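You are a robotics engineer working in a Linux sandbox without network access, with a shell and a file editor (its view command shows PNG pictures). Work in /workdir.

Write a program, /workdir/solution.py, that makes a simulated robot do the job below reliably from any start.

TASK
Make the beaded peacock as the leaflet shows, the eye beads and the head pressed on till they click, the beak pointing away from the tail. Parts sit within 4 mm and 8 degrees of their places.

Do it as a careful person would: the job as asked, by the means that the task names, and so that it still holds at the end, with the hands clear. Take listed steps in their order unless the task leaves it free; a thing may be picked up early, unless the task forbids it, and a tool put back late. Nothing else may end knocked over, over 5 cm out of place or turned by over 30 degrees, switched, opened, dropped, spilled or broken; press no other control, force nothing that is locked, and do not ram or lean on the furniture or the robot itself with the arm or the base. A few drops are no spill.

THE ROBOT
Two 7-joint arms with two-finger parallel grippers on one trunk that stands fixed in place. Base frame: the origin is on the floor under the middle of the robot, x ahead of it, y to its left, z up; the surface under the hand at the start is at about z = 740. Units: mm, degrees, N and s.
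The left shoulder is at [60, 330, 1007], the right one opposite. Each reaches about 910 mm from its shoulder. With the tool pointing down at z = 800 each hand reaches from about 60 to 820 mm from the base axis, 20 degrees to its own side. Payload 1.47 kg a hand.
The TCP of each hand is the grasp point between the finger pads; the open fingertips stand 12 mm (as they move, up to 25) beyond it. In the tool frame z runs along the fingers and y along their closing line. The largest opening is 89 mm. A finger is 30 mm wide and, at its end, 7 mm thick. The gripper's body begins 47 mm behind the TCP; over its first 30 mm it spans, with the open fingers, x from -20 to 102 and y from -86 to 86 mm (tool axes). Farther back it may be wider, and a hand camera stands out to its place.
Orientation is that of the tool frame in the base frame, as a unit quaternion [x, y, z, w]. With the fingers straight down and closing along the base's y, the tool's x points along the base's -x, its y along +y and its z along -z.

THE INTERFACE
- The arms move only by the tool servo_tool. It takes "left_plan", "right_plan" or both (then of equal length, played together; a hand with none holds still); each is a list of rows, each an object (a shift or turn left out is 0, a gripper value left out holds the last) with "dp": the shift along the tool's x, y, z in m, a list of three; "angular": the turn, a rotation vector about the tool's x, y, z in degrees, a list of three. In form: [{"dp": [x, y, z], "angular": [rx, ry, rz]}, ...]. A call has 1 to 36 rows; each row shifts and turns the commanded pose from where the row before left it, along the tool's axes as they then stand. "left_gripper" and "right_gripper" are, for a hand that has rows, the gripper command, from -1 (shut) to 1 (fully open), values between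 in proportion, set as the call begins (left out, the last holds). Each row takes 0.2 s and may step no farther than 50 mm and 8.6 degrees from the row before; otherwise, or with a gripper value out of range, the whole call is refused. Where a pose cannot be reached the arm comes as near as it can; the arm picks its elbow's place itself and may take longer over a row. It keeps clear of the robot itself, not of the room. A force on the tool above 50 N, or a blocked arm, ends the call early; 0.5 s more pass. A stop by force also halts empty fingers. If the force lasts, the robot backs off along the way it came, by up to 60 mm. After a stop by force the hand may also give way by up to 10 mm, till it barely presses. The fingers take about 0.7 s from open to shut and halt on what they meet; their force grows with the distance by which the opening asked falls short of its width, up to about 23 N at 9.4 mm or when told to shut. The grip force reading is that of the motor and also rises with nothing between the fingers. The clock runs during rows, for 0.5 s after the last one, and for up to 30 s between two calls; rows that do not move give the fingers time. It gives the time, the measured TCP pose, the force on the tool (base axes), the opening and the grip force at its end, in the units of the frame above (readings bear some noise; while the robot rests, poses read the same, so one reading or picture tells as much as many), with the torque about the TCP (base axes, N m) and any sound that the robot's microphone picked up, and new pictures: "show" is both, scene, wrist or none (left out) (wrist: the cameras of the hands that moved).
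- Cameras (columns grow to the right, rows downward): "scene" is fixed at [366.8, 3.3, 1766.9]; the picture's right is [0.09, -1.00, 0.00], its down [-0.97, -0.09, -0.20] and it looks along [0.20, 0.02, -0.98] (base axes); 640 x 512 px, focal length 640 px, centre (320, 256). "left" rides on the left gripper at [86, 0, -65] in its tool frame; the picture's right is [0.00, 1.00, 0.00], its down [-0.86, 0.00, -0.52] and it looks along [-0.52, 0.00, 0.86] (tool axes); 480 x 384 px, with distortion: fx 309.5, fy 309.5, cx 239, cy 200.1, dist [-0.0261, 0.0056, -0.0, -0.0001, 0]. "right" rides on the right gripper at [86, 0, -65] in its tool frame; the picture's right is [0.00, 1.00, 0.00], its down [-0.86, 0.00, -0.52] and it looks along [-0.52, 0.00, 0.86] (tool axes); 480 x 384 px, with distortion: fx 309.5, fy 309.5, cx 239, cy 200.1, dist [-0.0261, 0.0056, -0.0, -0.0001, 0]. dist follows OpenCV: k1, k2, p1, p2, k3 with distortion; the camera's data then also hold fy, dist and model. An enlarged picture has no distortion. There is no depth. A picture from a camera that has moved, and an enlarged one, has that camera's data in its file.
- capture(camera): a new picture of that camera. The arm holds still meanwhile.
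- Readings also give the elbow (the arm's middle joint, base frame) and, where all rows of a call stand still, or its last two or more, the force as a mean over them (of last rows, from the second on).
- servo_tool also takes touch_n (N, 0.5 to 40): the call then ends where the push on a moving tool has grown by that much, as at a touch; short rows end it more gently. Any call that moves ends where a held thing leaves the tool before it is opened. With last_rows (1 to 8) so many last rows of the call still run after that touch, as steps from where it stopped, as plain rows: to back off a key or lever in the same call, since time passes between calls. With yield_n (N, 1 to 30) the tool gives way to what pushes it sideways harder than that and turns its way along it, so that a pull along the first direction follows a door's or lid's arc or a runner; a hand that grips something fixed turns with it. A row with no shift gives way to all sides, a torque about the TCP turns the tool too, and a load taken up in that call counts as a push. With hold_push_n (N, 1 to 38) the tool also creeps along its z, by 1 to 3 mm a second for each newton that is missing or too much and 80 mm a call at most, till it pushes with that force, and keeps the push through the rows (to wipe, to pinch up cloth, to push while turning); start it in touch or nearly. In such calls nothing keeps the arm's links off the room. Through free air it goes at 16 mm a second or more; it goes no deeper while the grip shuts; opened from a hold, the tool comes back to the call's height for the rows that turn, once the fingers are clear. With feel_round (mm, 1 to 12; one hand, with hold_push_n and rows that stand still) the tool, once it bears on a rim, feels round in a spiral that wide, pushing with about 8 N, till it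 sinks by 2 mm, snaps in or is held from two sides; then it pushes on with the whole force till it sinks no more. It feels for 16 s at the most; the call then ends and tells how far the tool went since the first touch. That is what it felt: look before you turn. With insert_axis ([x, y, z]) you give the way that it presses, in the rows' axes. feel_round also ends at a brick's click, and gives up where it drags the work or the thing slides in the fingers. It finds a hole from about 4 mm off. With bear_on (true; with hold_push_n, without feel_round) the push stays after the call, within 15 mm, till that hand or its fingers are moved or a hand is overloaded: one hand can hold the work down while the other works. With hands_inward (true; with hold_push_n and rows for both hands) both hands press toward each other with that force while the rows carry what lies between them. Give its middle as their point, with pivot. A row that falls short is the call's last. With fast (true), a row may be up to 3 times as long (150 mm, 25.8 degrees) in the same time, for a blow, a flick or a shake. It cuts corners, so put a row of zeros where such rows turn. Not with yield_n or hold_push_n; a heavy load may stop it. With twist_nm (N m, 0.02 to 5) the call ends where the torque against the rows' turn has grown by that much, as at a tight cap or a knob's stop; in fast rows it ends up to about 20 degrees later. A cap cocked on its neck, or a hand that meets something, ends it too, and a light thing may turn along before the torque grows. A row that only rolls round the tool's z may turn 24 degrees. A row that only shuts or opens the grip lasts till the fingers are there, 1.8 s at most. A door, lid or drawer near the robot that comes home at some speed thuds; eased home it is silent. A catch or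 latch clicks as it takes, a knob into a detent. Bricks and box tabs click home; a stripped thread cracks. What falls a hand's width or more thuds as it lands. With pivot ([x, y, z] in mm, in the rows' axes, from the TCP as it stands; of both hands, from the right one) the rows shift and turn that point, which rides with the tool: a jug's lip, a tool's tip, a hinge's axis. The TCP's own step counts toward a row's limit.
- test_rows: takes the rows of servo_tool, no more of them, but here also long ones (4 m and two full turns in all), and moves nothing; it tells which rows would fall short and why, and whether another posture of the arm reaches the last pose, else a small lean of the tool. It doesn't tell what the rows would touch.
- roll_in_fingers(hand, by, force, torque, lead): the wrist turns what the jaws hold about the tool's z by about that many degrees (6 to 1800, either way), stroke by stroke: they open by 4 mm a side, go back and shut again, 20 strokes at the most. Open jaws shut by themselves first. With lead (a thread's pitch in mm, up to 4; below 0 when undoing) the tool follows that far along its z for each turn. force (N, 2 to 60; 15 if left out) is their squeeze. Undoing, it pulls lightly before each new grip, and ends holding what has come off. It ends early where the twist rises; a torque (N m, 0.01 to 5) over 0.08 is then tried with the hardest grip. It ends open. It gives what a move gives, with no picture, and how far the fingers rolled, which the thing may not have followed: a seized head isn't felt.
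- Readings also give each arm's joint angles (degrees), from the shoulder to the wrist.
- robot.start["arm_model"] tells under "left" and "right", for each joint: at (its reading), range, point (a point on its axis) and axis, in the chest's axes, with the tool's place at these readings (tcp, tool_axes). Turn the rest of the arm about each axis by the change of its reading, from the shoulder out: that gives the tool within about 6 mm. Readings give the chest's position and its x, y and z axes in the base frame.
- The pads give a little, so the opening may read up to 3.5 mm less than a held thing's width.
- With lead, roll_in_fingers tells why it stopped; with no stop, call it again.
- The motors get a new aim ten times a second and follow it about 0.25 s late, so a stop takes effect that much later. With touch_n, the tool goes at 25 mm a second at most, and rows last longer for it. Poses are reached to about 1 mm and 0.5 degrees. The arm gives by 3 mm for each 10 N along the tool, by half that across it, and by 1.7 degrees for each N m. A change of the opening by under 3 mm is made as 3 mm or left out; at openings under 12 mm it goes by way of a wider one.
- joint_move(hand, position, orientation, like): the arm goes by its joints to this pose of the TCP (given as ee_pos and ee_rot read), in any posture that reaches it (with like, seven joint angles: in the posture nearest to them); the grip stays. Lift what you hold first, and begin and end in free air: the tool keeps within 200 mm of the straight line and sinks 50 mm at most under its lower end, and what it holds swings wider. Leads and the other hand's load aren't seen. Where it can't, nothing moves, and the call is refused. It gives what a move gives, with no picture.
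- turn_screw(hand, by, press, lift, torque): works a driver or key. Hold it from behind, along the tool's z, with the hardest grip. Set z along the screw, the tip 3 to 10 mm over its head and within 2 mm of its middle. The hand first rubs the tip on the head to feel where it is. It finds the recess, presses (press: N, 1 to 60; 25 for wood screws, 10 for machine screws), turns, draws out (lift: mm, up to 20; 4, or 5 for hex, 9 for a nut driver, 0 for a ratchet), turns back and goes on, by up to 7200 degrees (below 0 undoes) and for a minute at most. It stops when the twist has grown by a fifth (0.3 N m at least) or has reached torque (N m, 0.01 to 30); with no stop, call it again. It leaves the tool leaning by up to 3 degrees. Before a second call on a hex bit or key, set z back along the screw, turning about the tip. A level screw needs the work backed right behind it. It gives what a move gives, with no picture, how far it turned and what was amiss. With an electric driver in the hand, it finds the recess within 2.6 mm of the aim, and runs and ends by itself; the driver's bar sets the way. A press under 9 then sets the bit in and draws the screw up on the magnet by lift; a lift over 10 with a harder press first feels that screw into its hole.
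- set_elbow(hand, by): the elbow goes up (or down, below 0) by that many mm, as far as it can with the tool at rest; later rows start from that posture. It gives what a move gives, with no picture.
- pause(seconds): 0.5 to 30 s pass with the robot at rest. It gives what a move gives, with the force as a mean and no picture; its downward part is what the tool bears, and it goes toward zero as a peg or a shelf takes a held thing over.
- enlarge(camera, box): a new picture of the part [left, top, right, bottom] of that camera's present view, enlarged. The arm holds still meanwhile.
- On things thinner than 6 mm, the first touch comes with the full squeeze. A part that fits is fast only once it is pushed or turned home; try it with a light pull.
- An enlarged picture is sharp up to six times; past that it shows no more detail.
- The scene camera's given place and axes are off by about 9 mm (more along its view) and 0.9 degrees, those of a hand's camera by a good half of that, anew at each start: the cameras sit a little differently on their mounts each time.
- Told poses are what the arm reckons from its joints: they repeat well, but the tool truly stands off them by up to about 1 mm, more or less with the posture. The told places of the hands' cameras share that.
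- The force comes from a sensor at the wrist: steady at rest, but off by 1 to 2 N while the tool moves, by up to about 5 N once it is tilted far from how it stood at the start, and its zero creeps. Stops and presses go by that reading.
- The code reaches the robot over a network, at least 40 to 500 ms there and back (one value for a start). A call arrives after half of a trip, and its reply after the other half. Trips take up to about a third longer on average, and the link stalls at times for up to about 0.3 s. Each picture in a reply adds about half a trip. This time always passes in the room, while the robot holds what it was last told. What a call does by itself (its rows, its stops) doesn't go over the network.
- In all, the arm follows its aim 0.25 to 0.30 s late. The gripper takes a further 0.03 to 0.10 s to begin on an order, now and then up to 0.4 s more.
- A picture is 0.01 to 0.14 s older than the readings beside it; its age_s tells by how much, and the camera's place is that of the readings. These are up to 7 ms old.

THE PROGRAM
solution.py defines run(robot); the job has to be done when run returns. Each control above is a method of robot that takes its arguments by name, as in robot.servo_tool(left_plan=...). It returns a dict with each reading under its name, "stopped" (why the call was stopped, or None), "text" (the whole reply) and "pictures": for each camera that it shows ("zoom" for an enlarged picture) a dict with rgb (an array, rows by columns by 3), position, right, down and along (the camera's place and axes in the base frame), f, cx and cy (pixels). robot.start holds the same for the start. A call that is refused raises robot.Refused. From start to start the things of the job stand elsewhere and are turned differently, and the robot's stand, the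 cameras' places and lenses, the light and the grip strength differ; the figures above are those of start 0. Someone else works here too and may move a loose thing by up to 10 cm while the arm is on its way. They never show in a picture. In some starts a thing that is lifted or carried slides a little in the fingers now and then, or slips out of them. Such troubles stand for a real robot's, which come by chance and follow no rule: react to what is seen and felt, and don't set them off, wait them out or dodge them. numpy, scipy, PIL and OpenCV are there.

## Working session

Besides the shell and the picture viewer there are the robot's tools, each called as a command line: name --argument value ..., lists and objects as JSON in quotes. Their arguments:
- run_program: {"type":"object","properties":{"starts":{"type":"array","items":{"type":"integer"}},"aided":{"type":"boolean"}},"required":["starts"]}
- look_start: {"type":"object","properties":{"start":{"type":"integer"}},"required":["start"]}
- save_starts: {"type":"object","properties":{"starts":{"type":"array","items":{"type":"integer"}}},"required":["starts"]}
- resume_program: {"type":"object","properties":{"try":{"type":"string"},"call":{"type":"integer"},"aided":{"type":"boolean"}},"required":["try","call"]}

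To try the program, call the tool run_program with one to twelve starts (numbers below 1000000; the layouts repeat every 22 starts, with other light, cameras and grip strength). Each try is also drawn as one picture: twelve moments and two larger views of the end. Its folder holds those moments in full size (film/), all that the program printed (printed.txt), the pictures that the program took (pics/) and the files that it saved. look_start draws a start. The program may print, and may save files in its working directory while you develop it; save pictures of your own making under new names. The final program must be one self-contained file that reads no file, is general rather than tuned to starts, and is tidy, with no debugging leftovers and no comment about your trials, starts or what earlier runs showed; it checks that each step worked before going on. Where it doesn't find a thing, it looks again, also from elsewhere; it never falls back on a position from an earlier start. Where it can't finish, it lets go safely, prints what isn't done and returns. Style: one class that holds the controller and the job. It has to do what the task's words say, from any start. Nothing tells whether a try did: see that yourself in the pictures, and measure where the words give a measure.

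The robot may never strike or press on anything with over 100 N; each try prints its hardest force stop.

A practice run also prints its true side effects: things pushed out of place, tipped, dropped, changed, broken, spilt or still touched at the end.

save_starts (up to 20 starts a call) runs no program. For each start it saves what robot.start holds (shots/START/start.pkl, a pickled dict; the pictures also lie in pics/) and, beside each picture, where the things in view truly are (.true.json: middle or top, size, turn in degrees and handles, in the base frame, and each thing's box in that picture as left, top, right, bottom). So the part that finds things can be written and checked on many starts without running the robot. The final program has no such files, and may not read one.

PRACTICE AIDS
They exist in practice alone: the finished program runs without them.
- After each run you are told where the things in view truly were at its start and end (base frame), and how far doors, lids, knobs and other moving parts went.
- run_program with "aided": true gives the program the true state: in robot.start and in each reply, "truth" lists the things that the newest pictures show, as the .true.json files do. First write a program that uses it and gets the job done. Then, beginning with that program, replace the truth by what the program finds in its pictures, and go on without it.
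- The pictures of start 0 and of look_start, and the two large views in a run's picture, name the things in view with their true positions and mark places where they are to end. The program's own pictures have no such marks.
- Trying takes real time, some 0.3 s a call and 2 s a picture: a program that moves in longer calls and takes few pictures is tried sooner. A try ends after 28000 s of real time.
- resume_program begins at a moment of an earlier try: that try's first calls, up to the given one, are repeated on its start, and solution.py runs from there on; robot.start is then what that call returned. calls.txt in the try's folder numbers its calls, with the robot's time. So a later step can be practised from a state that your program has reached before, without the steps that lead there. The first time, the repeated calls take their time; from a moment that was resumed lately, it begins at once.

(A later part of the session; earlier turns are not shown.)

```bash
cd /workdir && cat src/d_plan.py src/e_move.py
```

```text
    # ---------------------------------------------------------------- planning

    def holding_costs(self, hand, world, grasps, p, R, way, among=True):
        """For each grasp, the cost of bringing a part along `way` to or from (p, R), and the joint angles
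        at the far end of that way."""
        at, axes = p + grasps.p @ R.T, R @ grasps.R
        cost, angles = np.full(len(at), np.inf), np.zeros((len(at), 7))
        index = np.flatnonzero((axes[:, 2, 2] < 0.1) & among)
        gap = self.path_clearance(world, at[index], axes[index], grasps.opening[index],
                                  np.linspace(0 * way, way, int(length(way) / 18) + 2))
        index, gap = index[gap > 1], gap[gap > 1]
        gap = np.minimum(gap, self.path_clearance(world, at[index], axes[index], grasps.opening[index],
                                                  [-d * axes[index, :, 2] for d in (18, 40)]))
        index, gap = index[gap > 1], gap[gap > 1]
        if not len(index):
            return cost, angles
        _, first, alike = np.unique(axes[index].round(3).reshape(-1, 9) + 0.0, True, True, axis=0)
        seeds = self.inverse(hand, at[index[first]] + way, axes[index[first]])[0]
        far, far_strain = self.inverse(hand, at[index] + way, axes[index], seeds[alike.ravel()])
        near, near_strain = self.inverse(hand, at[index], axes[index], far)
        parked = self.arms[OTHER[hand]].home
        parked = np.vstack([self.arm_balls(OTHER[hand], parked.q[None])[0], placed(HAND_BALLS, parked.p, parked.R)])
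        world = Record(balls=np.vstack([world.balls, parked + [0, 0, 0, 30]]), boxes=world.boxes)
        arm_gap = np.minimum(*(self.ball_clearance(world, self.arm_balls(hand, q)) for q in (far, near)))
        cost[index] = (np.maximum(far_strain, near_strain) + 3 * np.maximum(0, 1 - (gap - 1) / 5) ** 2
                       + (30 - gap) / 40 + np.maximum(0, angle(axes[index, :, 2], -Z) / 30 - 2)
                       + np.where((arm_gap > 0) & (abs(far - near).max(1) < 50), 0, np.inf))
        for bad_hand, bad_p, bad_R in self.bad_poses:
            if bad_hand == hand:
                apart = length(turn_vector(axes[index] @ bad_R.T)) / 30 + length(at[index] - bad_p) / 60
                cost[index] += 4 * np.exp(-apart ** 2)
        angles[index] = far
        return cost, angles

    @staticmethod
    def lift_of(part):
        """The way that a part comes free: along its axis if it may be on a peg or a wire."""
        return LIFT * (part.R[:, 2] if part.R[2, 2] > 0.6 else Z)

    @staticmethod
    def gripping_frame(part):
        """A part's frame, turned a little about its axis so that some of its grasps come from straight above."""
        roll = angle_about(part.R[:, 2], part.R[:, 0], Z) if part.R[2, 2] < 0.95 else 0
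        return part.R @ turn(Z, (roll + ROLL_STEP / 2) % ROLL_STEP - ROLL_STEP / 2)

    def picking_costs(self, hand, part, among=True):
        grasps = self.grasps[part.kind]
        cost, angles = self.holding_costs(hand, self.obstacles(), grasps, part.p, self.gripping_frame(part),
                                          self.lift_of(part), among)
        return cost + grasps.cost, angles

    def placing_costs(self, hand, part, site, among=True):
        """For each grasp, the cost of the best way to put the part at the site with it."""
        grasps = self.grasps[part.kind]
        cost = self.holding_costs(hand, self.obstacles([part]), grasps, site.p, site.R, site.way, among)[0]
        best = np.full(grasps.family[-1] + 1, np.inf)
        np.minimum.at(best, grasps.family, cost)
        return best[grasps.family]

    def part_at(self, kind, slot):
        return next((part for part in self.parts if part.state == "set" and (part.kind, part.slot) == (kind, slot)), None)

    def site(self, kind, slot):
        """Where a part belongs: its pose, the way that it comes from, and the mouth where it enters."""
        host, (seat, slide, limit) = self.plinth, SEATS[kind]
        if slot is None:
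            base, axis = host.p + host.R @ POST, host.R[:, 2]
        elif kind == "quill":
            base, axis = host.p + host.R @ HUB, host.R @ turn(Y, float(HOLE_ANGLES[slot])) @ Z
        else:
            host = self.part_at("quill", slot)
            base, axis = host.p, host.R[:, 2]
        return Record(p=base + seat * axis, R=frame(axis, -self.plinth.R[:, 1]), axis=axis, way=(slide + HOVER) * axis,
                      mouth=base + (seat + slide + FOOT[kind]) * axis, slide=slide, limit=limit)

    def rest_sites(self, part):
        """Ways to set a part down on a free spot of the table that both hands reach, upright ones first.

        The head is stood up in a slanting grip, whose fingers may meet the table just before its foot does."""
        spots = np.array([(x, y, TABLE + 20) for x in range(380, 621, 20) for y in range(-260, 261, 20)], float)
        world = self.obstacles([part])
        room = (length(spots[:, None, :2] - world.balls[:, :2]) - world.balls[:, 3]).min(1)
        room = np.where(floor_under(spots, world.boxes) > 0, 0, np.minimum(room, 90))
        x, y, _ = spots[np.argmax(room - length(spots - [450, 0, TABLE]) / 8)]
        roll = min(HEAD_ROLLS, key=lambda roll: abs(roll - angle_about(part.R[:, 2], Z, part.R[:, 0])))
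        upright = turn(Z, np.arange(0, 360, 60.0))[:{"quill": 0, "head": 6}.get(part.kind, 1)]
        lying = turn(Z, np.arange(0, 360, 45.0)) @ frame(X, Z) @ turn(Z, roll)
        ways = [(R, 5 * (part.kind == "head")) for R in upright] + [(R, 0) for R in lying]
        return [Record(p=np.array([x, y, resting_height(part.kind, R) + gap]), R=R, way=30 * Z) for R, gap in ways]

    def plan(self, kind, slot):
        """The best way on toward a step: a part, a hand, a grasp, and a place to rest the part if it needs
        a new grip. Gives None if there is no way."""
        site, loose = self.site(kind, slot), [part for part in self.parts if (part.kind, part.state) == (kind, "loose")]
        pairs = sorted(((part, hand) for part in loose for hand in HANDS),
                       key=lambda pair: length(pair[0].p - self.arms[pair[1]].points[0]))
        placing, picks, plans = {}, [], [Record(cost=np.inf)]

        def offer(pick, onward, rest=None):
            i = np.argmin(pick.costs + onward)
            plans.append(Record(cost=pick.costs[i] + onward[i], part=pick.part, hand=pick.hand, grasp=i,
                                q=pick.angles[i], rest=rest))
            plans.sort(key=lambda plan: plan.cost)

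        for part, hand in pairs:
            if hand not in placing:
                placing[hand] = self.placing_costs(hand, part, site) + (kind in CLICKING) * self.grasps[kind].cost
            costs, angles = self.picking_costs(hand, part)
            picks.append(Record(part=part, hand=hand, costs=costs, angles=angles))
            offer(picks[-1], placing[hand])
            if plans[0].cost < 2.5:
                break
        easiest = min(picks, key=lambda pick: pick.costs.min() + (np.inf if pick.part.rests > 4 else 0))
        if plans[0].cost > easiest.costs.min() + 5 and easiest.part.rests <= 4:
            rests = self.rest_sites(easiest.part)
            picks = [pick for pick in picks if pick.part is easiest.part]
            for rest, onward in zip(rests, self.regrip_costs(picks, rests, placing)):
                for pick in picks:
                    offer(pick, onward[HANDS.index(pick.hand)], rest)
        return plans[0] if np.isfinite(plans[0].cost) else None

    def regrip_costs(self, picks, rests, placing):
        """By rest, hand and grasp: the cost of resting a part there and of bringing it on to its place,
        with further rests if need be. `placing` holds each hand's costs of going there at once."""
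        part, grasps = picks[0].part, self.grasps[picks[0].part.kind]
        pose, taking = (part.p, part.R), []
        for rest in rests:
            part.p, part.R = rest.p, rest.R
            worth_trying = (grasps.cost < 0.5) | (rest.R[2, 2] < 0.5)
            taking.append([self.picking_costs(hand, part, worth_trying)[0] for hand in HANDS])
        part.p, part.R = pose
        possible = np.isfinite(taking).any((0, 1)) | np.isfinite([pick.costs for pick in picks]).any(0)
        possible = np.isin(grasps.family, grasps.family[possible])
        putting = np.array([[self.placing_costs(hand, part, rest, possible) for hand in HANDS] for rest in rests])
        onward = direct = np.array([placing[hand] for hand in HANDS])
        for _ in range(3):
            costs = putting + 3 + (np.array(taking) + onward).min((1, 2), keepdims=True)
            onward = np.minimum(direct, costs.min(0))
        return costs

    def plan_combing(self, part):
        """A way to draw a hemmed-in part into the open between the open fingers, which stay above what hems
        it in. Gives None if there is no way."""
        others, world = self.obstacles([part]), self.obstacles()
        balls, plans = placed(FILLING[part.kind], part.p, part.R), []
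        near = others.balls[length(others.balls[:, :3] - part.p) < 160]

        def room(by):
            gaps = length((balls[:, :3] + by)[:, None] - near[:, :3]) - balls[:, 3:] - near[:, 3]
            return np.min(gaps, initial=30)

        for flat in turn(Z, np.arange(0, 360, 15.0)) @ frame(-Z):
            across = (balls[:, :3] - part.p) @ flat[:, 1]
            low, high = (across - balls[:, 3]).min(), (across + balls[:, 3]).max()
            draws = [size * COMB * flat[:, 1] for size in (1, -1, 1.7, -1.7)]
            draws = [draw for draw in draws
                     if min(map(room, np.linspace(0 * draw, draw, 9)[1:])) > min(room(0), 2) - 0.5]
            opening = min(high - low, 2 * balls[:, 3].max() + 45) + 8
            for lean in (0.0, 30.0, -30.0, 55.0, -55.0) if draws else ():
                R = flat @ turn(Y, lean)
                tip = R @ (15.5 * np.sign(R[2, 0].round(3)) * -X + fingertip(opening) * Z)
                spots = np.array([(low + high) / 2 * flat[:, 1] + along * flat[:, 0] + share * balls[:, 3].max() * Z - tip
                                  for along in (-14, -7, 0, 7, 14) for share in (-0.2, 0.2, 0.4, 0.6)])
                combs = Record(p=spots, R=np.tile(R, (len(spots), 1, 1)), opening=np.full(len(spots), opening))
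                for draw in draws:
                    gap = self.path_clearance(others, part.p + spots, combs.R, combs.opening, np.linspace(0, draw, 6))
                    bite = np.array([self.clearance(Record(balls=balls, boxes=others.boxes[-1:]), part.p + spots + way, combs.R,
                                                    opening) for way in (0 * draw, 12 * unit(draw))])
                    good = (gap > 1) & (bite[0] > 1) & (bite[1] < -1)
                    if good.any():
                        price = (spots + tip)[:, 2] / 3 - room(draw) / 4 + length(draw) / 30 + abs(lean) / 20
                        plans.append(Record(combs=combs, costs=np.where(good, price, np.inf), draw=draw))
        best = Record(cost=np.inf)
        for plan in sorted(plans, key=lambda plan: plan.costs.min()):
            for hand in HANDS if plan.costs.min() < best.cost - 1 else ():
                costs, angles = self.holding_costs(hand, world, plan.combs, part.p, np.eye(3), LIFT * Z)
                i = np.argmin(costs + plan.costs)
                if costs[i] + plan.costs[i] < best.cost:
                    best = Record(cost=costs[i] + plan.costs[i], part=part, hand=hand, p=part.p + plan.combs.p[i],
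                                  R=plan.combs.R[i], q=angles[i], opening=plan.combs.opening[i], draw=plan.draw)
        return best if np.isfinite(best.cost) else None

    # ---------------------------------------------------------------- motion

    def pose(self, hand):
        return np.array(self.now[hand + "_ee_pos"], float), Rotation.from_quat(self.now[hand + "_ee_rot"]).as_matrix()

    def joints(self, hand):
        return np.array(self.now[hand + "_joint angles"], float)

    def opening(self, hand):
        return self.now[hand + "_opening"]

    def force(self, hand):
        return np.array(self.now[hand + "_wrist_force"], float)

    def note(self, hand, reply, p, R):
        """Takes in a reply. Rows count from the commanded pose, which a stop or a shortfall resets."""
        self.now = reply
        self.heard += str(reply.get("heard") or "")
        at, axes = self.pose(hand)
        slack = 2.5 + 0.4 * length(self.force(hand))
        kept = not reply["stopped"] and length(at - p) < slack and length(turn_vector(axes @ R.T)) < slack / 2
        self.aim[hand] = (p, R) if kept else (at, axes)
        return kept

    def follow(self, hand, points, turns, opening=None, **options):
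        """Moves the tool through a row of poses; tells whether it got to the last."""
        start, axes = self.aim[hand]
        before = np.vstack([axes[None], turns[:-1]]).transpose(0, 2, 1)
        shifts, swings = apply(before, np.diff(points, axis=0, prepend=[start])) / 1000, turn_vector(before @ turns)
        options[hand + "_plan"] = [{"dp": dp.tolist(), "angular": swing.tolist()} for dp, swing in zip(shifts, swings)]
        if opening is not None:
            options[hand + "_gripper"] = float(np.clip(opening / 44.5 - 1, -1, 1))
        try:
            return self.note(hand, self.robot.servo_tool(**options), points[-1], turns[-1])
        except self.robot.Refused:
            return False

    def glide(self, hand, p, R=None, step=40.0, **options):
        """Moves the tool in a straight line, by about `step` a row."""
        start, axes = self.aim[hand]
        swing = turn_vector(axes.T @ (axes if R is None else R))
        count = int(np.clip(np.ceil(max(length(p - start) / step, length(swing) / 7)), 1, 36))
        shares = np.arange(1, count + 1)[:, None] / count
        return self.follow(hand, start + shares * (p - start), axes @ turn(shares * swing), **options)

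    def shift(self, hand, by, **options):
        return self.glide(hand, self.aim[hand][0] + by, **options)

    def steer(self, hand, p, R, **options):
        """Glides so that the measured pose, not the commanded one, ends at (p, R)."""
        (at, axes), (aim, aim_axes) = self.pose(hand), self.aim[hand]
        return self.glide(hand, aim + p - at, R @ axes.T @ aim_axes, **options)

    def set_opening(self, hand, opening):
        """Opens or shuts the fingers and waits till they stand."""
        for _ in range(4):
            before = self.opening(hand)
            self.follow(hand, *(np.array([value] * 4) for value in self.aim[hand]), opening=opening)
            if (abs(self.opening(hand) - opening) < 2 or abs(self.opening(hand) - before) < 1
                    or self.now[hand + "_gripper_force"] > 15):
                break

    def surroundings(self, hand):
        """The obstacles for a moving arm, the other arm and its load among them."""
        world, other = self.obstacles(), OTHER[hand]
        balls = [world.balls, self.arm_balls(other, self.joints(other)[None])[0], placed(HAND_BALLS, *self.pose(other))]
        if self.held[other]:
            balls.append(placed(FILLING[self.held[other].kind], *self.carried(other)))
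        world.balls = np.vstack(balls)
        return world

    def carried(self, hand):
        """The pose of the part in a hand."""
        (p, R), (offset, axes) = self.pose(hand), self.held[hand].grip
        return p + R @ offset, R @ axes

    def freedom(self, hand, world, q, p, R):
        """The least gap between the world and the arm, its gripper and its load, along a path."""
        gap = np.minimum(self.clearance(world, p, R, self.opening(hand)),
                         self.ball_clearance(world, self.arm_balls(hand, q)) + 15)
        load = self.held[hand]
        if load:
            gap = np.minimum(gap, self.ball_clearance(world, placed(placed(FILLING[load.kind], *load.grip), p, R)))
        return gap

    def exits(self, hand, world, q, p, R):
        """Points in the open that the tool reaches from p in a free, straight line."""
        inward = unit((self.arms[hand].points[0] - p) * [1, 1, 0])
        ways = [Z, -R[:, 2], unit(Z + 0.7 * inward), unit(Z - R[:, 2])]
        if self.held[hand]:
            ways.append(R @ self.held[hand].grip[1][:, 2])
        distances = np.r_[0:40:8, 40:200:20]
        found = {}
        for way in ways:
            points, axes = p + np.outer(distances, way), np.tile(R, (len(distances), 1, 1))
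            angles, strain = self.inverse(hand, points, axes, q)
            gap = self.freedom(hand, world, angles, points, axes)
            free = np.cumprod((gap > min(gap[0] - 0.5, 4)) & (np.isfinite(strain) | (distances == 0)))
            clear = np.flatnonzero(free & (gap > OPEN_AIR))
            for i in clear[[0, len(clear) // 3, -1]] if len(clear) else []:
                found[tuple(points[i].round())] = Record(distance=distances[i], p=points[i], q=angles[i])
        return list(found.values())

    def swing_is_free(self, hand, world, start, end):
        """Whether the straight way between two postures stays in the open, or at least makes for it."""
        q = np.linspace(start, end, int(abs(end - start).max() / 3) + 8)
        p, R = self.forward(hand, q)[:2]
        gap = self.freedom(hand, world, q, p, R)
        return (gap > np.minimum(OPEN_AIR - 6, gap[0] - 1 + 0.2 * length(p - p[0]))).all()

    def detours(self, hand, start, end):
        """Postures to go by on the way between two others: home, and places above and short of the straight way."""
        q = start + np.repeat([0.5, 0.25, 0.75, 0, 1], 6)[:, None] * (end - start)
        p, R = self.forward(hand, q)[:2]
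        inward = unit((self.arms[hand].points[0] - p) * [1, 1, 0])
        up, back = np.tile([(70, 0), (70, 80), (0, 120), (150, 0), (150, 120), (80, 200)], (5, 1)).T[..., None]
        q, strain = self.inverse(hand, p + up * Z + back * inward, R, q)
        return [*q[np.isfinite(strain)], self.arms[hand].home.q]

    def swing(self, hand, q):
        """Goes straight by the joints to a posture, in stages so short that the arm keeps to that way."""
        start = self.joints(hand)
        stages = np.linspace(start, q, int(abs(q - start).max() / 70) + 2)
        for last, stage in zip(stages, stages[1:]):
            p, R = self.forward(hand, np.linspace(last, stage, 37)[1:])[:2]
            try:
                reply = self.robot.joint_move(hand=hand, position=p[-1].tolist(), like=stage.tolist(),
                                              orientation=Rotation.from_matrix(R[-1]).as_quat().tolist())
                there = self.note(hand, reply, p[-1], R[-1])
            except self.robot.Refused:
                there = self.follow(hand, p, R)
            if not there:
                return False
        return True

    def travel(self, hand, p, R, q):
        """Brings the tool to a pose: straight out into the open, across by the joints, and straight in."""
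        world, here = self.surroundings(hand), self.joints(hand)
        outs = self.exits(hand, world, here, *self.aim[hand]) or [Record(distance=0, q=here)]
        pairs = sorted(((out, into) for out in outs for into in self.exits(hand, world, q, p, R)),
                       key=lambda pair: pair[0].distance + pair[1].distance)
        routes = [(out, [], into) for out, into in pairs[:40]]
        routes += [(out, [via], into) for out, into in pairs[::max(1, len(pairs) // 3)]
                   for via in self.detours(hand, out.q, into.q)]
        for out, vias, into in routes:
            stops = [out.q, *vias, into.q]
            if all(self.swing_is_free(hand, world, a, b) for a, b in zip(stops, stops[1:])):
                return ((not out.distance or self.glide(hand, out.p))
                        and all(self.swing(hand, stop) for stop in stops[1:])
                        and (not into.distance or self.glide(hand, p, R, step=5, touch_n=8)))
        return False

    def go_home(self, hand):
        home = self.arms[hand].home
        return length(self.pose(hand)[0] - home.p) < 5 or self.travel(hand, home.p, home.R, home.q)

    def clear_hands(self, hands=HANDS):
        """Brings hands home. Where one is hemmed in, the other gives way, and then it feels its way up."""
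        for attempt in range(4):
            stuck = [hand for hand in hands if not self.go_home(hand)]
            if not stuck:
                return
            self.go_home(OTHER[stuck[0]])
            if attempt:
                self.shift(stuck[0], 30 * Z - 15 * self.pose(stuck[0])[1][:, 2], step=5, touch_n=6)

    # ---------------------------------------------------------------- placing the cameras

    def camera(self, hand, p, R):
        """The place and axes (right, down, along) of a hand's camera at a tool pose."""
        place, axes = self.mounts[hand]
        return p + R @ place, R @ axes

    def bring_camera(self, hand, target, distances, cost_of, slopes=(20, 35, 50, 65, 80), keep_clear=()):
        """Points the hand's camera at the target from the free place whose `cost_of` is least."""
        ways = np.array([turn(Z, float(a)) @ turn(Y, 90.0 - slope) @ Z for slope in slopes
                         for a in range(0, 360, 15 if slope < 60 else 30)])
        eyes = np.vstack([target + d * ways for d in distances])
        cost = cost_of(eyes) + np.where(length(eyes - self.arms[hand].points[0]) < 860, 0, np.inf)
        order = np.argsort(cost)[:np.isfinite(cost).sum()]
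        world, rolls = self.surroundings(hand), np.arange(0, 360, 45.0)
        world.balls = np.vstack([world.balls, *keep_clear])
        place, axes = self.mounts[hand]
        options = []
        for first in range(0, len(order), 60):
            batch = order[first:first + 60]
            if len(options) > 8 and cost[batch[0]] > min(option[0] for option in options) - 0.7:
                break
            R = (frame(target - eyes[batch], Y)[:, None] @ turn(Z, rolls) @ turn(X, -4.0) @ axes.T).reshape(-1, 3, 3)
            p, price = np.repeat(eyes[batch], len(rolls), 0) - R @ place, np.repeat(cost[batch], len(rolls))
            keep = (R[:, 2, 2] < 0.1) & (self.ball_clearance(world, placed(HAND_BALLS, p, R)) > 0)
            if keep.any():
                p, R, price = p[keep], R[keep], price[keep]
                q, strain = self.inverse(hand, p, R)
                price += strain + abs(q - self.joints(hand)).max(1) / 150
                free = np.isfinite(price) & (self.freedom(hand, world, q, p, R) > OPEN_AIR + 3)
                options += zip(price[free], p[free], R[free], q[free])
        options.sort(key=lambda option: option[0])
        return any(self.travel(hand, *option[1:]) for option in options[:18:3])
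```

```bash
cd /workdir && cat src/c_arm.py dev/hook.py dev/sum.sh dev/ed.py; ls runs/ | tail -30
```

```text
    # ---------------------------------------------------------------- kinematics

    def forward(self, hand, q):
        """Tool poses, and the joints' points and axes, at a stack of joint angles."""
        model = self.arms[hand]
        R, p = np.tile(np.eye(3), (len(q), 1, 1)), np.zeros((len(q), 3))
        points, axes = [], []
        for point, axis, step in zip(model.points, model.axes, np.radians(q - model.at).T):
            points.append(p + R @ point)
            axes.append(R @ axis)
            K = np.cross(np.eye(3), axis)
            R = R @ (np.eye(3) + np.sin(step)[:, None, None] * K + (1 - np.cos(step))[:, None, None] * (K @ K))
            p = points[-1] - R @ point
        return p + R @ model.tcp, R @ model.tool, np.stack(points, 1), np.stack(axes, 1)

    def inverse(self, hand, p, R, seed=None):
        """Joint angles for a stack of poses, elbow up unless seeded, and the strain of each (inf: no reach)."""
        if seed is not None:
            return self.converge(hand, p, R, np.array(np.broadcast_to(seed, (len(p), 7)), float), 0)
        guesses = self.first_guesses(hand, p, R)
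        q, strain = self.converge(hand, np.tile(p, (3, 1)), np.tile(R, (3, 1, 1)), guesses, 1)
        best = strain.reshape(3, -1).argmin(0) * len(p) + np.arange(len(p))
        return q[best], strain[best]

    def converge(self, hand, p, R, q, easing):
        """Damped least squares from q; `easing` lets the spare joint drift toward an upright elbow."""
        model = self.arms[hand]
        pull = easing * np.array([0, 0, 0.3, 0, 0.08, 0, 0.03])
        for step in range(30 if easing else 12):
            at, axes_now, points, axes = self.forward(hand, q)
            error = np.c_[(p - at) / 200, np.radians(turn_vector(R @ axes_now.transpose(0, 2, 1)))]
            J = np.concatenate([np.cross(axes, at[:, None] - points) / 200, axes], 2)
            drift = -np.radians(q) * pull * (step < 22)
            damped = J.transpose(0, 2, 1) @ J + 0.002 * np.eye(6)
            change = drift + (J @ np.linalg.solve(damped, (error - (drift[:, None] @ J)[:, 0])[..., None]))[..., 0]
            q = q + np.degrees(change / np.maximum(1, abs(change).max(1, keepdims=True) / 0.5))
            q = np.clip(q, model.low, model.high)
        room = np.minimum(q - model.low, model.high - q)
        strain = (np.maximum(0, 1 - room / 20) ** 2).sum(1) * 2 + (q[:, 2] / 90) ** 2 + (q[:, 4] / 170) ** 2
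        return q, np.where((length(error) < 0.004) & (points[:, 5, 2] > TABLE + 70), strain, np.inf)

    def first_guesses(self, hand, p, R):
        """Three stacks of joint angles near the poses: the wrist unrolled, and rolled either way."""
        model = self.arms[hand]
        out = p - 240 * R[:, :, 2] - model.points[0]
        far = np.clip(length(out) - 40, 220, 620)
        bend = np.degrees(np.arccos((far ** 2 - 298 ** 2 - 351 ** 2) / (2 * 298 * 351)))
        q = np.zeros((len(p), 7))
        q[:, 0] = np.degrees(np.arctan2(out[:, 1], out[:, 0])) * np.sign(model.axes[0, 2])
        q[:, 1] = angle(out, Z) - 0.55 * bend - 10
        q[:, 3] = bend + 23
        axes = self.forward(hand, q)[3]
        roll = angle_about(axes[:, 4], axes[:, 5], np.cross(axes[:, 4], R[:, :, 2]))
        q, R = np.tile(q, (3, 1)), np.tile(R, (3, 1, 1))
        q[len(p):, 4] = np.r_[roll, roll - 180 * np.sign(roll)]
        for joint, column in ((5, 2), (6, 0)):
            _, now, _, axes = self.forward(hand, q)
            q[:, joint] = angle_about(axes[:, joint], now[:, :, column], R[:, :, column])
        return np.clip(q, model.low, model.high)

    def arm_balls(self, hand, q):
        """Balls round the upper arm, the forearm and the wrist."""
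        p, R, points, _ = self.forward(hand, q)
        knuckle = p - 247 * R[:, :, 2]
        centres = [np.linspace(points[:, 0], points[:, 2], 4)[1:], np.linspace(points[:, 3], points[:, 5], 7),
                   [(points[:, 5] + knuckle) / 2, knuckle, p - 200 * R[:, :, 2]]]
        centres = np.concatenate(centres).transpose(1, 0, 2)
        return np.concatenate([centres, np.broadcast_to(np.r_[[62] * 10, 55, 52, 46][:, None], (len(q), 13, 1))], 2)

    # ---------------------------------------------------------------- obstacles

    def obstacles(self, without=()):
        """The room and everything on the table, as balls and as boxes (p, R, low corner, high corner)."""
        balls = [placed(FILLING[part.kind], part.p, part.R) for part in self.parts
                 if part.state != "held" and not any(part is other for other in without)]
        blocks = []
        for board in self.boards:
            model = BOARDS[board.kind]
            plate = np.r_[-model.half, 0], np.r_[model.half, BOARD_HEIGHT]
            blocks += [(board.p, board.R, *block) for block in [plate] + model.blocks]
            balls.append(placed(np.array([(*peg, z, 2.5) for peg in model.pegs for z in (11, 15)]), board.p, board.R))
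        if self.plinth:
            blocks.append((self.plinth.p, self.plinth.R, SLAB * [-1, -1, 0], SLAB))
            balls.append(placed(PLINTH_BALLS, self.plinth.p, self.plinth.R))
        for p, R, low, high in blocks:
            top = corners(low, high)[[1, 3, 7, 5, 1]]
            balls.append(placed(np.vstack([string(a, b, 0, 6) for a, b in zip(top, top[1:])]), p, R))
        far = np.full(3, 3e3)
        blocks += [(self.corner, np.eye(3), low, high)
                   for low, high in ((-far, far * (1 - Z)), (-far, far * (1 - Y)), (far * (X - 1), far))]
        if self.leaflet:
            blocks.append((self.leaflet.p, self.leaflet.R @ turn(Y, LEAFLET_LEAN),
                           np.array([-6, -LEAFLET_HALF - 40, -20]), np.array([250, LEAFLET_HALF + 40, 340])))
        if self.headroom:
            blocks.append((TABLE * Z, np.eye(3), np.array([400.0, -520, 0]), np.array([1100.0, 560, self.headroom])))
        return Record(balls=np.vstack(balls + [self.cloth]), boxes=blocks)

    @staticmethod
    def ball_clearance(world, balls):
        """The least gap between each set of a stack of balls and the world."""
        centres, radii = balls[..., :3], balls[..., 3]
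        gap = np.min([box_gap((centres - p) @ R, low, high) for p, R, low, high in world.boxes], 0)
        flat = centres.reshape(-1, 3)
        near = world.balls[box_gap(world.balls[:, :3], flat.min(0), flat.max(0)) < radii.max() + world.balls[:, 3] + 40]
        if len(near):
            squares = (flat ** 2).sum(1)[:, None] + (near[:, :3] ** 2).sum(1) - 2 * flat @ near[:, :3].T
            gap = np.minimum(gap, (np.sqrt(np.maximum(squares, 0)) - near[:, 3]).min(1).reshape(gap.shape))
        return (gap - radii).min(-1)

    @staticmethod
    def clearance(world, p, R, opening):
        """The least gap between the gripper and the world, at a stack of poses."""
        points = np.vstack([corners(low, high) for low, high in hand_boxes(opening)])
        points = np.float32(p[:, None] + np.vstack([points, points * [1, -1, 1]]) @ R.transpose(0, 2, 1))
        gap = np.min([box_gap((points - np.float32(at)) @ np.float32(axes), *np.float32([low, high])).min(1)
                      for at, axes, low, high in world.boxes], 0)
        free = np.flatnonzero(gap > -5)
        balls = np.float32(world.balls[box_gap(world.balls[:, :3], p.min(0), p.max(0)) < 240 + world.balls[:, 3]])
        local = balls[:, :3] @ np.float32(R[free]) - np.float32(p[free, None] @ R[free])
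        pose, index = np.nonzero(box_gap(local, np.float32([-60, -92, -185]), np.float32([115, 92, 26]))
                                 < balls[:, 3] + 30)
        np.minimum.at(gap, free[pose], hand_gap(local[pose, index], opening) - balls[index, 3])
        return np.minimum(gap, 30)

    def path_clearance(self, world, p, R, openings, shifts):
        """The least clearance over shifted copies of the poses; a blocked pose is not followed further."""
        gap = np.full(len(p), 30.0)
        for shift in shifts:
            for opening in set(openings[gap > 1]):
                free = (gap > 1) & (openings == opening)
                gap[free] = np.minimum(gap[free], self.clearance(world, (p + shift)[free], R[free], opening))
        return gap


import resource, pickle, time, traceback, os
np.set_printoptions(precision=1, suppress=True, linewidth=200)
cv2.setNumThreads(1)
RESUME = None
STOP_AT = None
SOFT = [('eye', 0), ('eye', 2)]
print_ = print
def print(*a, **k):
    if k or 'again' not in str(a[0]): print_(*a, **k)
class Dev:
    calls = 0; s = None; n = 0; truth = {}
    f = open('log.txt', 'w')
def log(*a): print('%4d %5.0f' % (Dev.calls, Dev.s.now['t'] if Dev.s else 0), *a, file=Dev.f, flush=True)
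def r1(x): return np.round(x, 1).tolist()
class Spy:
    def __init__(s, robot): s.r = robot; s.start = robot.start; s.Refused = robot.Refused
    def __getattr__(s, name):
        def call(**k):
            Dev.calls += 1
            try: r = getattr(s.r, name)(**k)
            except s.Refused as e:
                log('REFUSED', name, {a: r1(b) for a, b in k.items() if a in ('position', 'like')}, k.get('hand'), r1(Dev.s.joints(k['hand'])) if 'hand' in k else '', e); raise
            if r.get('stopped') and 'touch_n' not in k: log('STOPPED', name, r['stopped'])
            if r.get('heard'): log('HEARD', r['heard'])
            if Dev.trace and name == 'servo_tool':
                h = 'left' if 'left_plan' in k else 'right'
                Dev.trace(h, r, k)
            return r
        return call
Dev.trace = None
def overlay(s, v, things, centre, size=340):
    im = np.ascontiguousarray(np.clip(v.image * 130, 0, 255).astype(np.uint8)[..., ::-1])
    w = s.obstacles(things); w.balls = np.vstack([w.balls[w.balls[:, 3] > 1]] + [placed(FILLING[t.kind], t.p, t.R) for t in things if t.kind in FILLING]); w.boxes = [b for b in w.boxes if b[3][2] < 50] + v.blocks
    for t in things:
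        P, ways, off, noise, st = s.edges_of(v, t, w, 1.2)
        for a, o, n, q in zip(project(v, P)[0], off, noise, st):
            cv2.circle(im, tuple(np.round(a * 16).astype(int)), 10, (0, 255, 0) if q > 0 and abs(o) < 2.5 * n else (0, 255, 255) if q > 0 else (0, 0, 255), -1, cv2.LINE_AA, 4)
    return im
def dump(s, tag, views, things):
    Dev.n += 1
    ims = [cv2.resize(overlay(s, v, things, None), (480, 384), interpolation=cv2.INTER_AREA) for v in views[-4:]]
    if ims: cv2.imwrite('o%03d_%s.jpg' % (Dev.n, tag), np.hstack(ims), [1, 88]); return 'o%03d' % Dev.n
def wrap(name):
    def deco(f):
        old = getattr(Peacock, name)
        setattr(Peacock, name, lambda s, *a, **k: f(lambda: old(s, *a, **k), s, *a, **k))
    return deco
@wrap('fit')
def _(go, s, views, things, *a, **k): Dev.views, Dev.things = views, things; return go()
@wrap('survey')
def _(go, s):
    log('survey')
    try: go()
    except s.Setback as e: log('SETBACK', e); raise
    finally: log('surveyed', s.plinth and (r1(s.plinth.p), r1(turn_vector(s.plinth.R)[2]), 'agree %.2f' % s.agreement(s.plinth)), 'missing', s.missing(), [(p.kind, *np.round(p.p).astype(int).tolist()) for p in s.parts if p.state == 'loose'])
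@wrap('travel')
def _(go, s, hand, p, R, q):
    ok = go()
    if not ok: log('TRAVEL FAILED', hand, r1(p), 'at', r1(s.pose(hand)[0]), 'q', r1(s.joints(hand)), 'want', r1(q), s.now['stopped'])
    return ok
@wrap('bring_camera')
def _(go, s, hand, *a, **k):
    ok = go()
    if not ok: log('NO CAMERA PLACE', hand)
    return ok
@wrap('plan')
def _(go, s, kind, slot):
    t = time.process_time(); p = go()
    if p:
        g = s.grasps[kind]; i = p.grasp
        log('== plan', kind, slot, p.hand, 'cost %.1f' % p.cost, r1(p.part.p), 'up %.2f' % p.part.R[2, 2], 'slant %.0f h %.0f w %.1f gc %.1f' % (angle(-g.R[i][:, 2], Z), g.height[i], g.width[i], g.cost[i]), p.rest and ('rest', r1(p.rest.p), 'up %.1f' % p.rest.R[2, 2]), 'cpu %.0f' % (time.process_time() - t))
    else: log('== no plan', kind, slot)
    return p
@wrap('check_part')
def _(go, s, hand, part):
    p0 = part.p; n = Dev.n
    try: go()
    finally: log('check', part.kind, 'moved', r1(part.p - p0), 'agree %.2f of %d' % (s.agreement(part, -1), part.shown[-1]), dump(s, 'check', part.views[-1:], [part]))
@wrap('take')
def _(go, s, plan):
    go(); log('took', 'opening %.1f of %.1f' % (s.opening(plan.hand), plan.part.width), 'grip', s.now[plan.hand + '_gripper_force'])
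@wrap('sight_in')
def _(go, s, hand, slot):
    part = s.held[hand]; site = s.site(part.kind, slot); g0 = part.grip; pl = s.plinth.p
    try: go()
    finally: log('sight', 'grip', r1(part.grip[0] - g0[0]), r1(turn_vector(part.grip[1] @ g0[1].T)), 'mouth', r1(s.site(part.kind, slot).mouth - site.mouth), 'plinth', r1(s.plinth.p - pl), 'doubt %.2f' % s.doubt(*Dev.things[:2], site), [(t.confirmed.astype(int).tolist(), t.shown.tolist()) for t in Dev.things], dump(s, 'sight', Dev.views, Dev.things))
def traced(name):
    @wrap(name)
    def _(go, s, hand, site, course=None):
        p = course.end if course else s.seated_tool(hand, site)[0]; z = course.zero if course else s.force(hand); rows = []
        Dev.trace = lambda h, r, k: rows.append('%s F%s' % (r1((np.array(r[h + '_ee_pos']) - p) @ site.R), r1((np.array(r[h + '_wrist_force']) - z) @ site.R)) + ('*' if r.get('heard') else ''))
        if name == 'push_home' and s.undone()[0] in SOFT: site = Record(**{**vars(site), 'limit': 6})
        ok = None
        try: ok = go() if name != 'push_home' else Dev.push_home(s, hand, site, course); return ok
        finally: Dev.trace = None; log(name, bool(ok), 'opening', s.opening(hand), ' | '.join(rows[name == 'thread':]).replace(', ', ' '))
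Dev.push_home = Peacock.push_home
for n in ('thread', 'push_home', 'press_tip'): traced(n)
@wrap('plan_combing')
def _(go, s, part):
    t = time.process_time(); p = go()
    log('comb plan', part.kind, r1(part.p), p and (p.hand, 'cost %.1f' % p.cost, 'draw', r1(p.draw), 'off', r1(p.p - part.p), 'lean %.0f' % angle(p.R[:, 2], -Z), 'open %.0f' % p.opening), 'cpu %.0f' % (time.process_time() - t)); return p
@wrap('search_seat')
def _(go, s, kind, slot):
    n = len(s.parts); go(); log('search_seat', kind, slot, len(s.parts) > n and s.parts[-1].state, Dev.things[0].kind == kind and '%.2f' % s.agreement(Dev.things[0]))
@wrap('inspect')
def _(go, s):
    log('inspect'); Dev.quiet = True
    try: go()
    finally: Dev.quiet = False; log('inspected', dump(s, 'inspect', Dev.views, [p for p in s.parts if p.state == 'set']))
Dev.quiet = False
@wrap('confirm')
def _(go, s, part, views):
    try: go()
    finally:
        site = s.site(part.kind, part.slot); log('confirm', r1((part.p - site.p) @ site.R), 'tilt %.1f' % angle(part.R[:, 2], site.R[:, 2]), 'roll %.0f' % angle(part.R[:, 0], site.R[:, 0]) * (part.kind == 'head'), part.confirmed.astype(int).tolist(), part.shown.tolist(), part.kind if Dev.quiet else dump(s, 'confirm', views, [part]))
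@wrap('advance')
def _(go, s, kind, slot):
    if STOP_AT and kind == STOP_AT: raise KeyboardInterrupt
    if not any(s.held.values()) and s.up_to_date:
        st = {k: v for k, v in vars(s).items() if k not in ('robot', 'now', 'grasps')}
        st['parts'] = [Record(**{**vars(p), 'views': []}) for p in s.parts]
        pickle.dump(st, open('state%04d.pkl' % Dev.calls, 'wb'))
    try: go()
    except s.Setback as e: log('SETBACK', kind, slot, e); raise
def run(robot):
    if RESUME:
        st = pickle.load(open(RESUME, 'rb')); Dev.calls = int(RESUME[-8:-4])
        s = Peacock.__new__(Peacock); vars(s).update(st); s.robot, s.now = Spy(robot), robot.start; s.grasps = {kind: grasp_table(kind) for kind in PROFILES}
    else: s = Peacock(Spy(robot))
    Dev.s = s
    try: s.build()
    except KeyboardInterrupt: pass
    except Exception: log(traceback.format_exc()); print(traceback.format_exc()[-600:]); return
    s.finish(); log('end', 'cpu %.0f' % time.process_time(), 'MB', resource.getrusage(0).ru_maxrss // 1024, s.undone())
#!/bin/bash
# usage: sum.sh NNN
for d in /workdir/runs/$1_start*; do echo "## ${d##*/} refused $(grep -c REFUSED $d/log.txt) travel $(grep -c 'TRAVEL F' $d/log.txt) nocam $(grep -c 'NO CAM' $d/log.txt) $(tail -1 $d/log.txt | cut -c1-150)"
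grep -e SETBACK -e STOPPED -e Error -e 'no plan' -e 'search_seat' -e 'press_tip F' -e "'rest'" -e 'HEARD [^s]' $d/log.txt | cut -c1-170 | head -${2:-12}
echo "   snaps $(grep -o '[0-9.]*\]\*' $d/log.txt | tr -d ']*' | tr '\n' ' ')"; done
def sub(f,a,b,n=1):
    f='/workdir/'+f;s=open(f).read(); assert s.count(a)>=1,(f,a); assert n!=1 or s.count(a)==1,(f,a,s.count(a)); open(f,'w').write(s.replace(a,b))
def method(f,name,new):
    "replace method `name` (with decorators) by text new ('' deletes)"
    import re
    f='/workdir/'+f;s=open(f).read()
    m=re.search(r'^(    @\w+\n)?    def %s\(.*?(?=^    @|^    def |^    # ----|^def |^\ndef |\Z)'%name,s,re.S|re.M);assert m,name
    tail=s[m.end():]
    open(f,'w').write(s[:m.start()]+(new.strip('\n')+'\n'+('\n' if tail else '') if new else '')+tail)
017_start0
017_start11
017_start13
017_start16
017_start19
017_start2
017_start20
017_start21
017_start3
017_start6
017_start7
017_start8
018_start0
018_start8
019_start11
019_start13
019_start20
019_start21
019_start3
019_start7
020_start1
020_start10
020_start12
020_start13
020_start21
020_start4
020_start5
020_start9
```

```bash
cd /workdir && awk '$1>=385 && $1<=600' runs/020_start9/log.txt | cut -c1-420
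```

```text
 403   651 thread True opening 26.4 [0.3 -0.2 17.7] F[0.2 -0.0 0.0] | [0.3 -0.1 13.9] F[0.3 0.1 1.0] | [-0.4 1.2 13.6] F[0.1 0.2 1.1] | [-0.0 0.3 13.6] F[0.2 0.1 3.5] | [-0.1 0.8 13.6] F[-0.0 -0.1 4.6] | [-0.2 0.1 13.6] F[0.0 0.2 2.2] | [-0.2 -0.1 13.7] F[0.3 0.2 1.7] | [0.6 -0.2 17.5] F[0.4 0.3 0.0] | [0.8 -2.0 17.8] F[0.5 0.4 0.0] | [-0.1 -2.5 13.7] F[-0.1 0.1 0.9] | [-0.3 -1.4 13.7] F[0.1 0.2 1.3] | [-0.1 -1.5 13.
 406   654 push_home False opening 26.4 [1.9 3.2 2.2] F[0.1 1.1 6.9] | [1.9 2.7 2.4] F[-0.2 1.0 3.1] | [1.9 2.6 2.6] F[-0.2 0.8 1.9]
 421   671 HEARD snap
 425   677 press_tip True opening 22.4 [-0.2 -0.4 45.4] F[-0.1 0.6 -0.0] | [-0.2 -0.5 45.2] F[-0.0 0.4 0.1] | [0.2 -0.2 35.7] F[0.1 1.3 0.8] | [-0.0 0.1 35.2] F[0.0 0.7 1.1] | [0.1 -0.0 35.0] F[-0.3 1.4 3.3] | [-0.5 0.2 35.0] F[-0.1 1.2 3.8] | [-0.8 0.7 34.9] F[-0.2 0.8 6.2] | [-0.7 0.8 34.3] F[-0.1 0.1 8.1] | [-0.3 0.8 34.2] F[-0.3 0.4 10.1] | [-0.5 0.9 33.9] F[-0.3 0.7 12.5] | [-0.6 0.9 33.8] F[-0.3 1.0 14.4] | [-0
 428   679 confirm [-1.4, -2.0, 2.7] tilt 1.3  [2, 2] [92, 70] o033
 428   679 SETBACK eye 0 the eye is not at its place
 428   679 survey
 455   725 search_seat eye 0 False 0.02
 483   780 search_seat eye 0 False 0.02
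 509   819 REFUSED joint_move {'position': [599.8, -350.9, 1070.6], 'like': [-16.7, -11.8, 3.6, 134.3, -81.3, -6.4, -5.8]} right [-17.4, -12.8, 1.2, 128.1, -26.8, 40.4, -59.6] it found no way there; nothing moved
 511   827 REFUSED joint_move {'position': [352.1, -210.0, 952.3], 'like': [-17.7, -10.7, 7.6, 140.4, -135.4, -53.3, 47.8]} right [-28.6, -12.9, 15.0, 136.7, -70.1, -8.8, -15.3] it found no way there; nothing moved
 520   850 search_seat eye 0 False 0.01
 549   903 search_seat eye 0 False 0.01
 549   903 surveyed ([656.2, -17.1, 740.0], 170.1, 'agree 0.89') missing ['eye', 'body', 'head'] [('eye', 763, -264, 754), ('eye', 622, -334, 763)]
 549   903 == plan eye 0 right cost 2.3 [622.4, -333.6, 762.9] up -0.06 slant 90 h -3 w 27.2 gc 0.4 None cpu 1
 550   903 HEARD thud
 554   911 check eye moved [0.1, -0.4, -0.4] agree 0.80 of 87 o034
 558   918 took opening 26.4 of 27.2 grip 27.0
 568   934 sight grip [0.0, 0.0, 0.0] [0.0, 0.0, 0.0] mouth [-0.0, -1.5, 0.1] plinth [0.1, -1.3, 0.1] doubt 1.92 [([39, 42, 22, 24], [60, 50, 24, 29]), ([0, 0, 4, 0], [48, 139, 155, 142]), ([0, 42, 35, 71], [2, 62, 41, 79])] o035
 568   934 SETBACK eye 0 the peacock is not where it was
 568   934 survey
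 593   972 surveyed ([656.3, -17.2, 740.1], 170.2, 'agree 0.92') missing [] [('body', 565, -405, 761), ('eye', 688, 92, 754), ('eye', 762, -264, 754), ('eye', 723, -205, 754), ('head', 561, -186, 758), ('eye', 757, -325, 754)]
```

```bash
cd /workdir && awk '$1>=370 && $1<=426' runs/020_start9/log.txt | cut -c1-2600; ls runs/020_start9 | tr '\n' ' ' | cut -c1-1500; sed -n '420,430p;545,555p' runs/020_start9/calls.txt | cut -c1-200
```

```text
 376   621 sight grip [0.3, 0.3, -0.8] [-0.1, -2.6, 0.8] mouth [-0.2, -0.4, -0.8] plinth [-1.0, -0.7, 0.0] doubt 0.80 [([43, 21, 12, 0], [61, 30, 22, 7]), ([40, 98, 98, 89], [51, 146, 160, 127]), ([4, 53, 22, 30], [5, 74, 36, 46])] o032
 403   651 thread True opening 26.4 [0.3 -0.2 17.7] F[0.2 -0.0 0.0] | [0.3 -0.1 13.9] F[0.3 0.1 1.0] | [-0.4 1.2 13.6] F[0.1 0.2 1.1] | [-0.0 0.3 13.6] F[0.2 0.1 3.5] | [-0.1 0.8 13.6] F[-0.0 -0.1 4.6] | [-0.2 0.1 13.6] F[0.0 0.2 2.2] | [-0.2 -0.1 13.7] F[0.3 0.2 1.7] | [0.6 -0.2 17.5] F[0.4 0.3 0.0] | [0.8 -2.0 17.8] F[0.5 0.4 0.0] | [-0.1 -2.5 13.7] F[-0.1 0.1 0.9] | [-0.3 -1.4 13.7] F[0.1 0.2 1.3] | [-0.1 -1.5 13.7] F[0.3 0.4 3.3] | [-0.3 -1.2 13.7] F[0.2 0.2 5.0] | [0.4 -2.3 13.6] F[0.1 0.2 3.0] | [0.3 -2.3 15.4] F[0.2 0.4 0.0] | [0.0 -2.5 18.1] F[0.1 0.4 0.1] | [2.5 -0.5 17.6] F[0.0 -0.1 -0.1] | [1.5 -0.1 13.8] F[-0.1 0.2 1.6] | [2.6 -0.2 13.7] F[0.1 0.2 1.0] | [1.8 0.4 13.9] F[0.3 0.2 3.7] | [1.6 1.0 13.8] F[0.1 0.1 4.8] | [2.7 -0.3 13.6] F[-0.0 0.4 2.1] | [2.4 -0.4 16.5] F[-0.1 0.4 -0.1] | [1.3 1.5 17.4] F[0.3 0.3 0.1] | [1.5 2.8 2.5] F[0.5 0.5 2.9] | [1.8 3.0 2.3] F[0.4 0.8 5.9]
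 406   654 push_home False opening 26.4 [1.9 3.2 2.2] F[0.1 1.1 6.9] | [1.9 2.7 2.4] F[-0.2 1.0 3.1] | [1.9 2.6 2.6] F[-0.2 0.8 1.9]
 421   671 HEARD snap
 425   677 press_tip True opening 22.4 [-0.2 -0.4 45.4] F[-0.1 0.6 -0.0] | [-0.2 -0.5 45.2] F[-0.0 0.4 0.1] | [0.2 -0.2 35.7] F[0.1 1.3 0.8] | [-0.0 0.1 35.2] F[0.0 0.7 1.1] | [0.1 -0.0 35.0] F[-0.3 1.4 3.3] | [-0.5 0.2 35.0] F[-0.1 1.2 3.8] | [-0.8 0.7 34.9] F[-0.2 0.8 6.2] | [-0.7 0.8 34.3] F[-0.1 0.1 8.1] | [-0.3 0.8 34.2] F[-0.3 0.4 10.1] | [-0.5 0.9 33.9] F[-0.3 0.7 12.5] | [-0.6 0.9 33.8] F[-0.3 1.0 14.4] | [-0.3 0.7 33.7] F[-0.4 1.7 16.1] | [-0.4 0.9 32.7] F[-0.7 1.8 17.1]* | [0.8 0.2 33.0] F[-1.5 4.6 11.3] | [2.3 -0.2 33.4] F[-1.6 6.6 4.9] | [0.4 -3.4 31.2] F[0.8 0.7 0.2] | [0.3 -0.0 46.5] F[-0.0 -0.1 1.2]
calls.txt film film.png log.txt o001_check.jpg o002_sight.jpg o003_confirm.jpg o004_check.jpg o005_sight.jpg o006_confirm.jpg o007_check.jpg o008_sight.jpg o009_confirm.jpg o010_check.jpg o011_sight.jpg o012_confirm.jpg o013_check.jpg o014_sight.jpg o015_confirm.jpg o016_check.jpg o017_sight.jpg o018_confirm.jpg o019_check.jpg o020_sight.jpg o021_confirm.jpg o022_check.jpg o023_sight.jpg o024_confirm.jpg o025_check.jpg o026_sight.jpg o027_confirm.jpg o028_check.jpg o029_sight.jpg o030_confirm.jpg o031_check.jpg o032_sight.jpg o033_confirm.jpg o034_check.jpg o035_sight.jpg o036_sight.jpg o037_sight.jpg o038_check.jpg o039_check.jpg o040_sight.jpg o041_sight.jpg o042_sight.jpg o043_check.jpg o044_check.jpg o045_sight.jpg o046_sight.jpg o047_sight.jpg o048_check.jpg o049_check.jpg o050_check.jpg o051_sight.jpg o052_sight.jpg o053_sight.jpg o054_check.jpg o055_check.jpg o056_sight.jpg o057_check.jpg pics printed.txt solution.py state0045.pkl state0073.pkl state0104.pkl state0136.pkl state0165.pkl state0191.pkl state0220.pkl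 state0251.pkl state0284.pkl state0316.pkl state0350.pkl state0549.pkl state0674.pkl state0797.pkl state0921.pkl state0927.pkl state1048.pkl 
420 670.7 s servo_tool
421 671.6 s servo_tool
422 672.5 s servo_tool
423 673.4 s servo_tool
424 674.8 s servo_tool
425 676.9 s servo_tool
426 679.2 s servo_tool
427 679.3 s enlarge
428 679.5 s enlarge
429 682.0 s joint_move
430 684.8 s joint_move
545 900.5 s enlarge
546 902.7 s joint_move
547 902.9 s enlarge
548 905.3 s servo_tool
549 906.9 s servo_tool
550 908.7 s joint_move
551 910.6 s joint_move
552 910.7 s enlarge
553 912.5 s servo_tool
554 915.0 s servo_tool
555 916.6 s servo_tool
```

```bash
cd /workdir && d=runs/020_start9; python3 - <<'E'
import cv2,numpy as np,glob
d='/workdir/runs/020_start9/'
fs=[glob.glob(d+'o%03d*'%n)[0] for n in (32,33,35)]
ims=[cv2.imread(f) for f in fs]
W=max(i.shape[1] for i in ims)
cv2.imwrite('/workdir/v/a.jpg',np.vstack([np.pad(i,((0,0),(0,W-i.shape[1]),(0,0))) for i in ims]))
E
```

```text
(no output)
```

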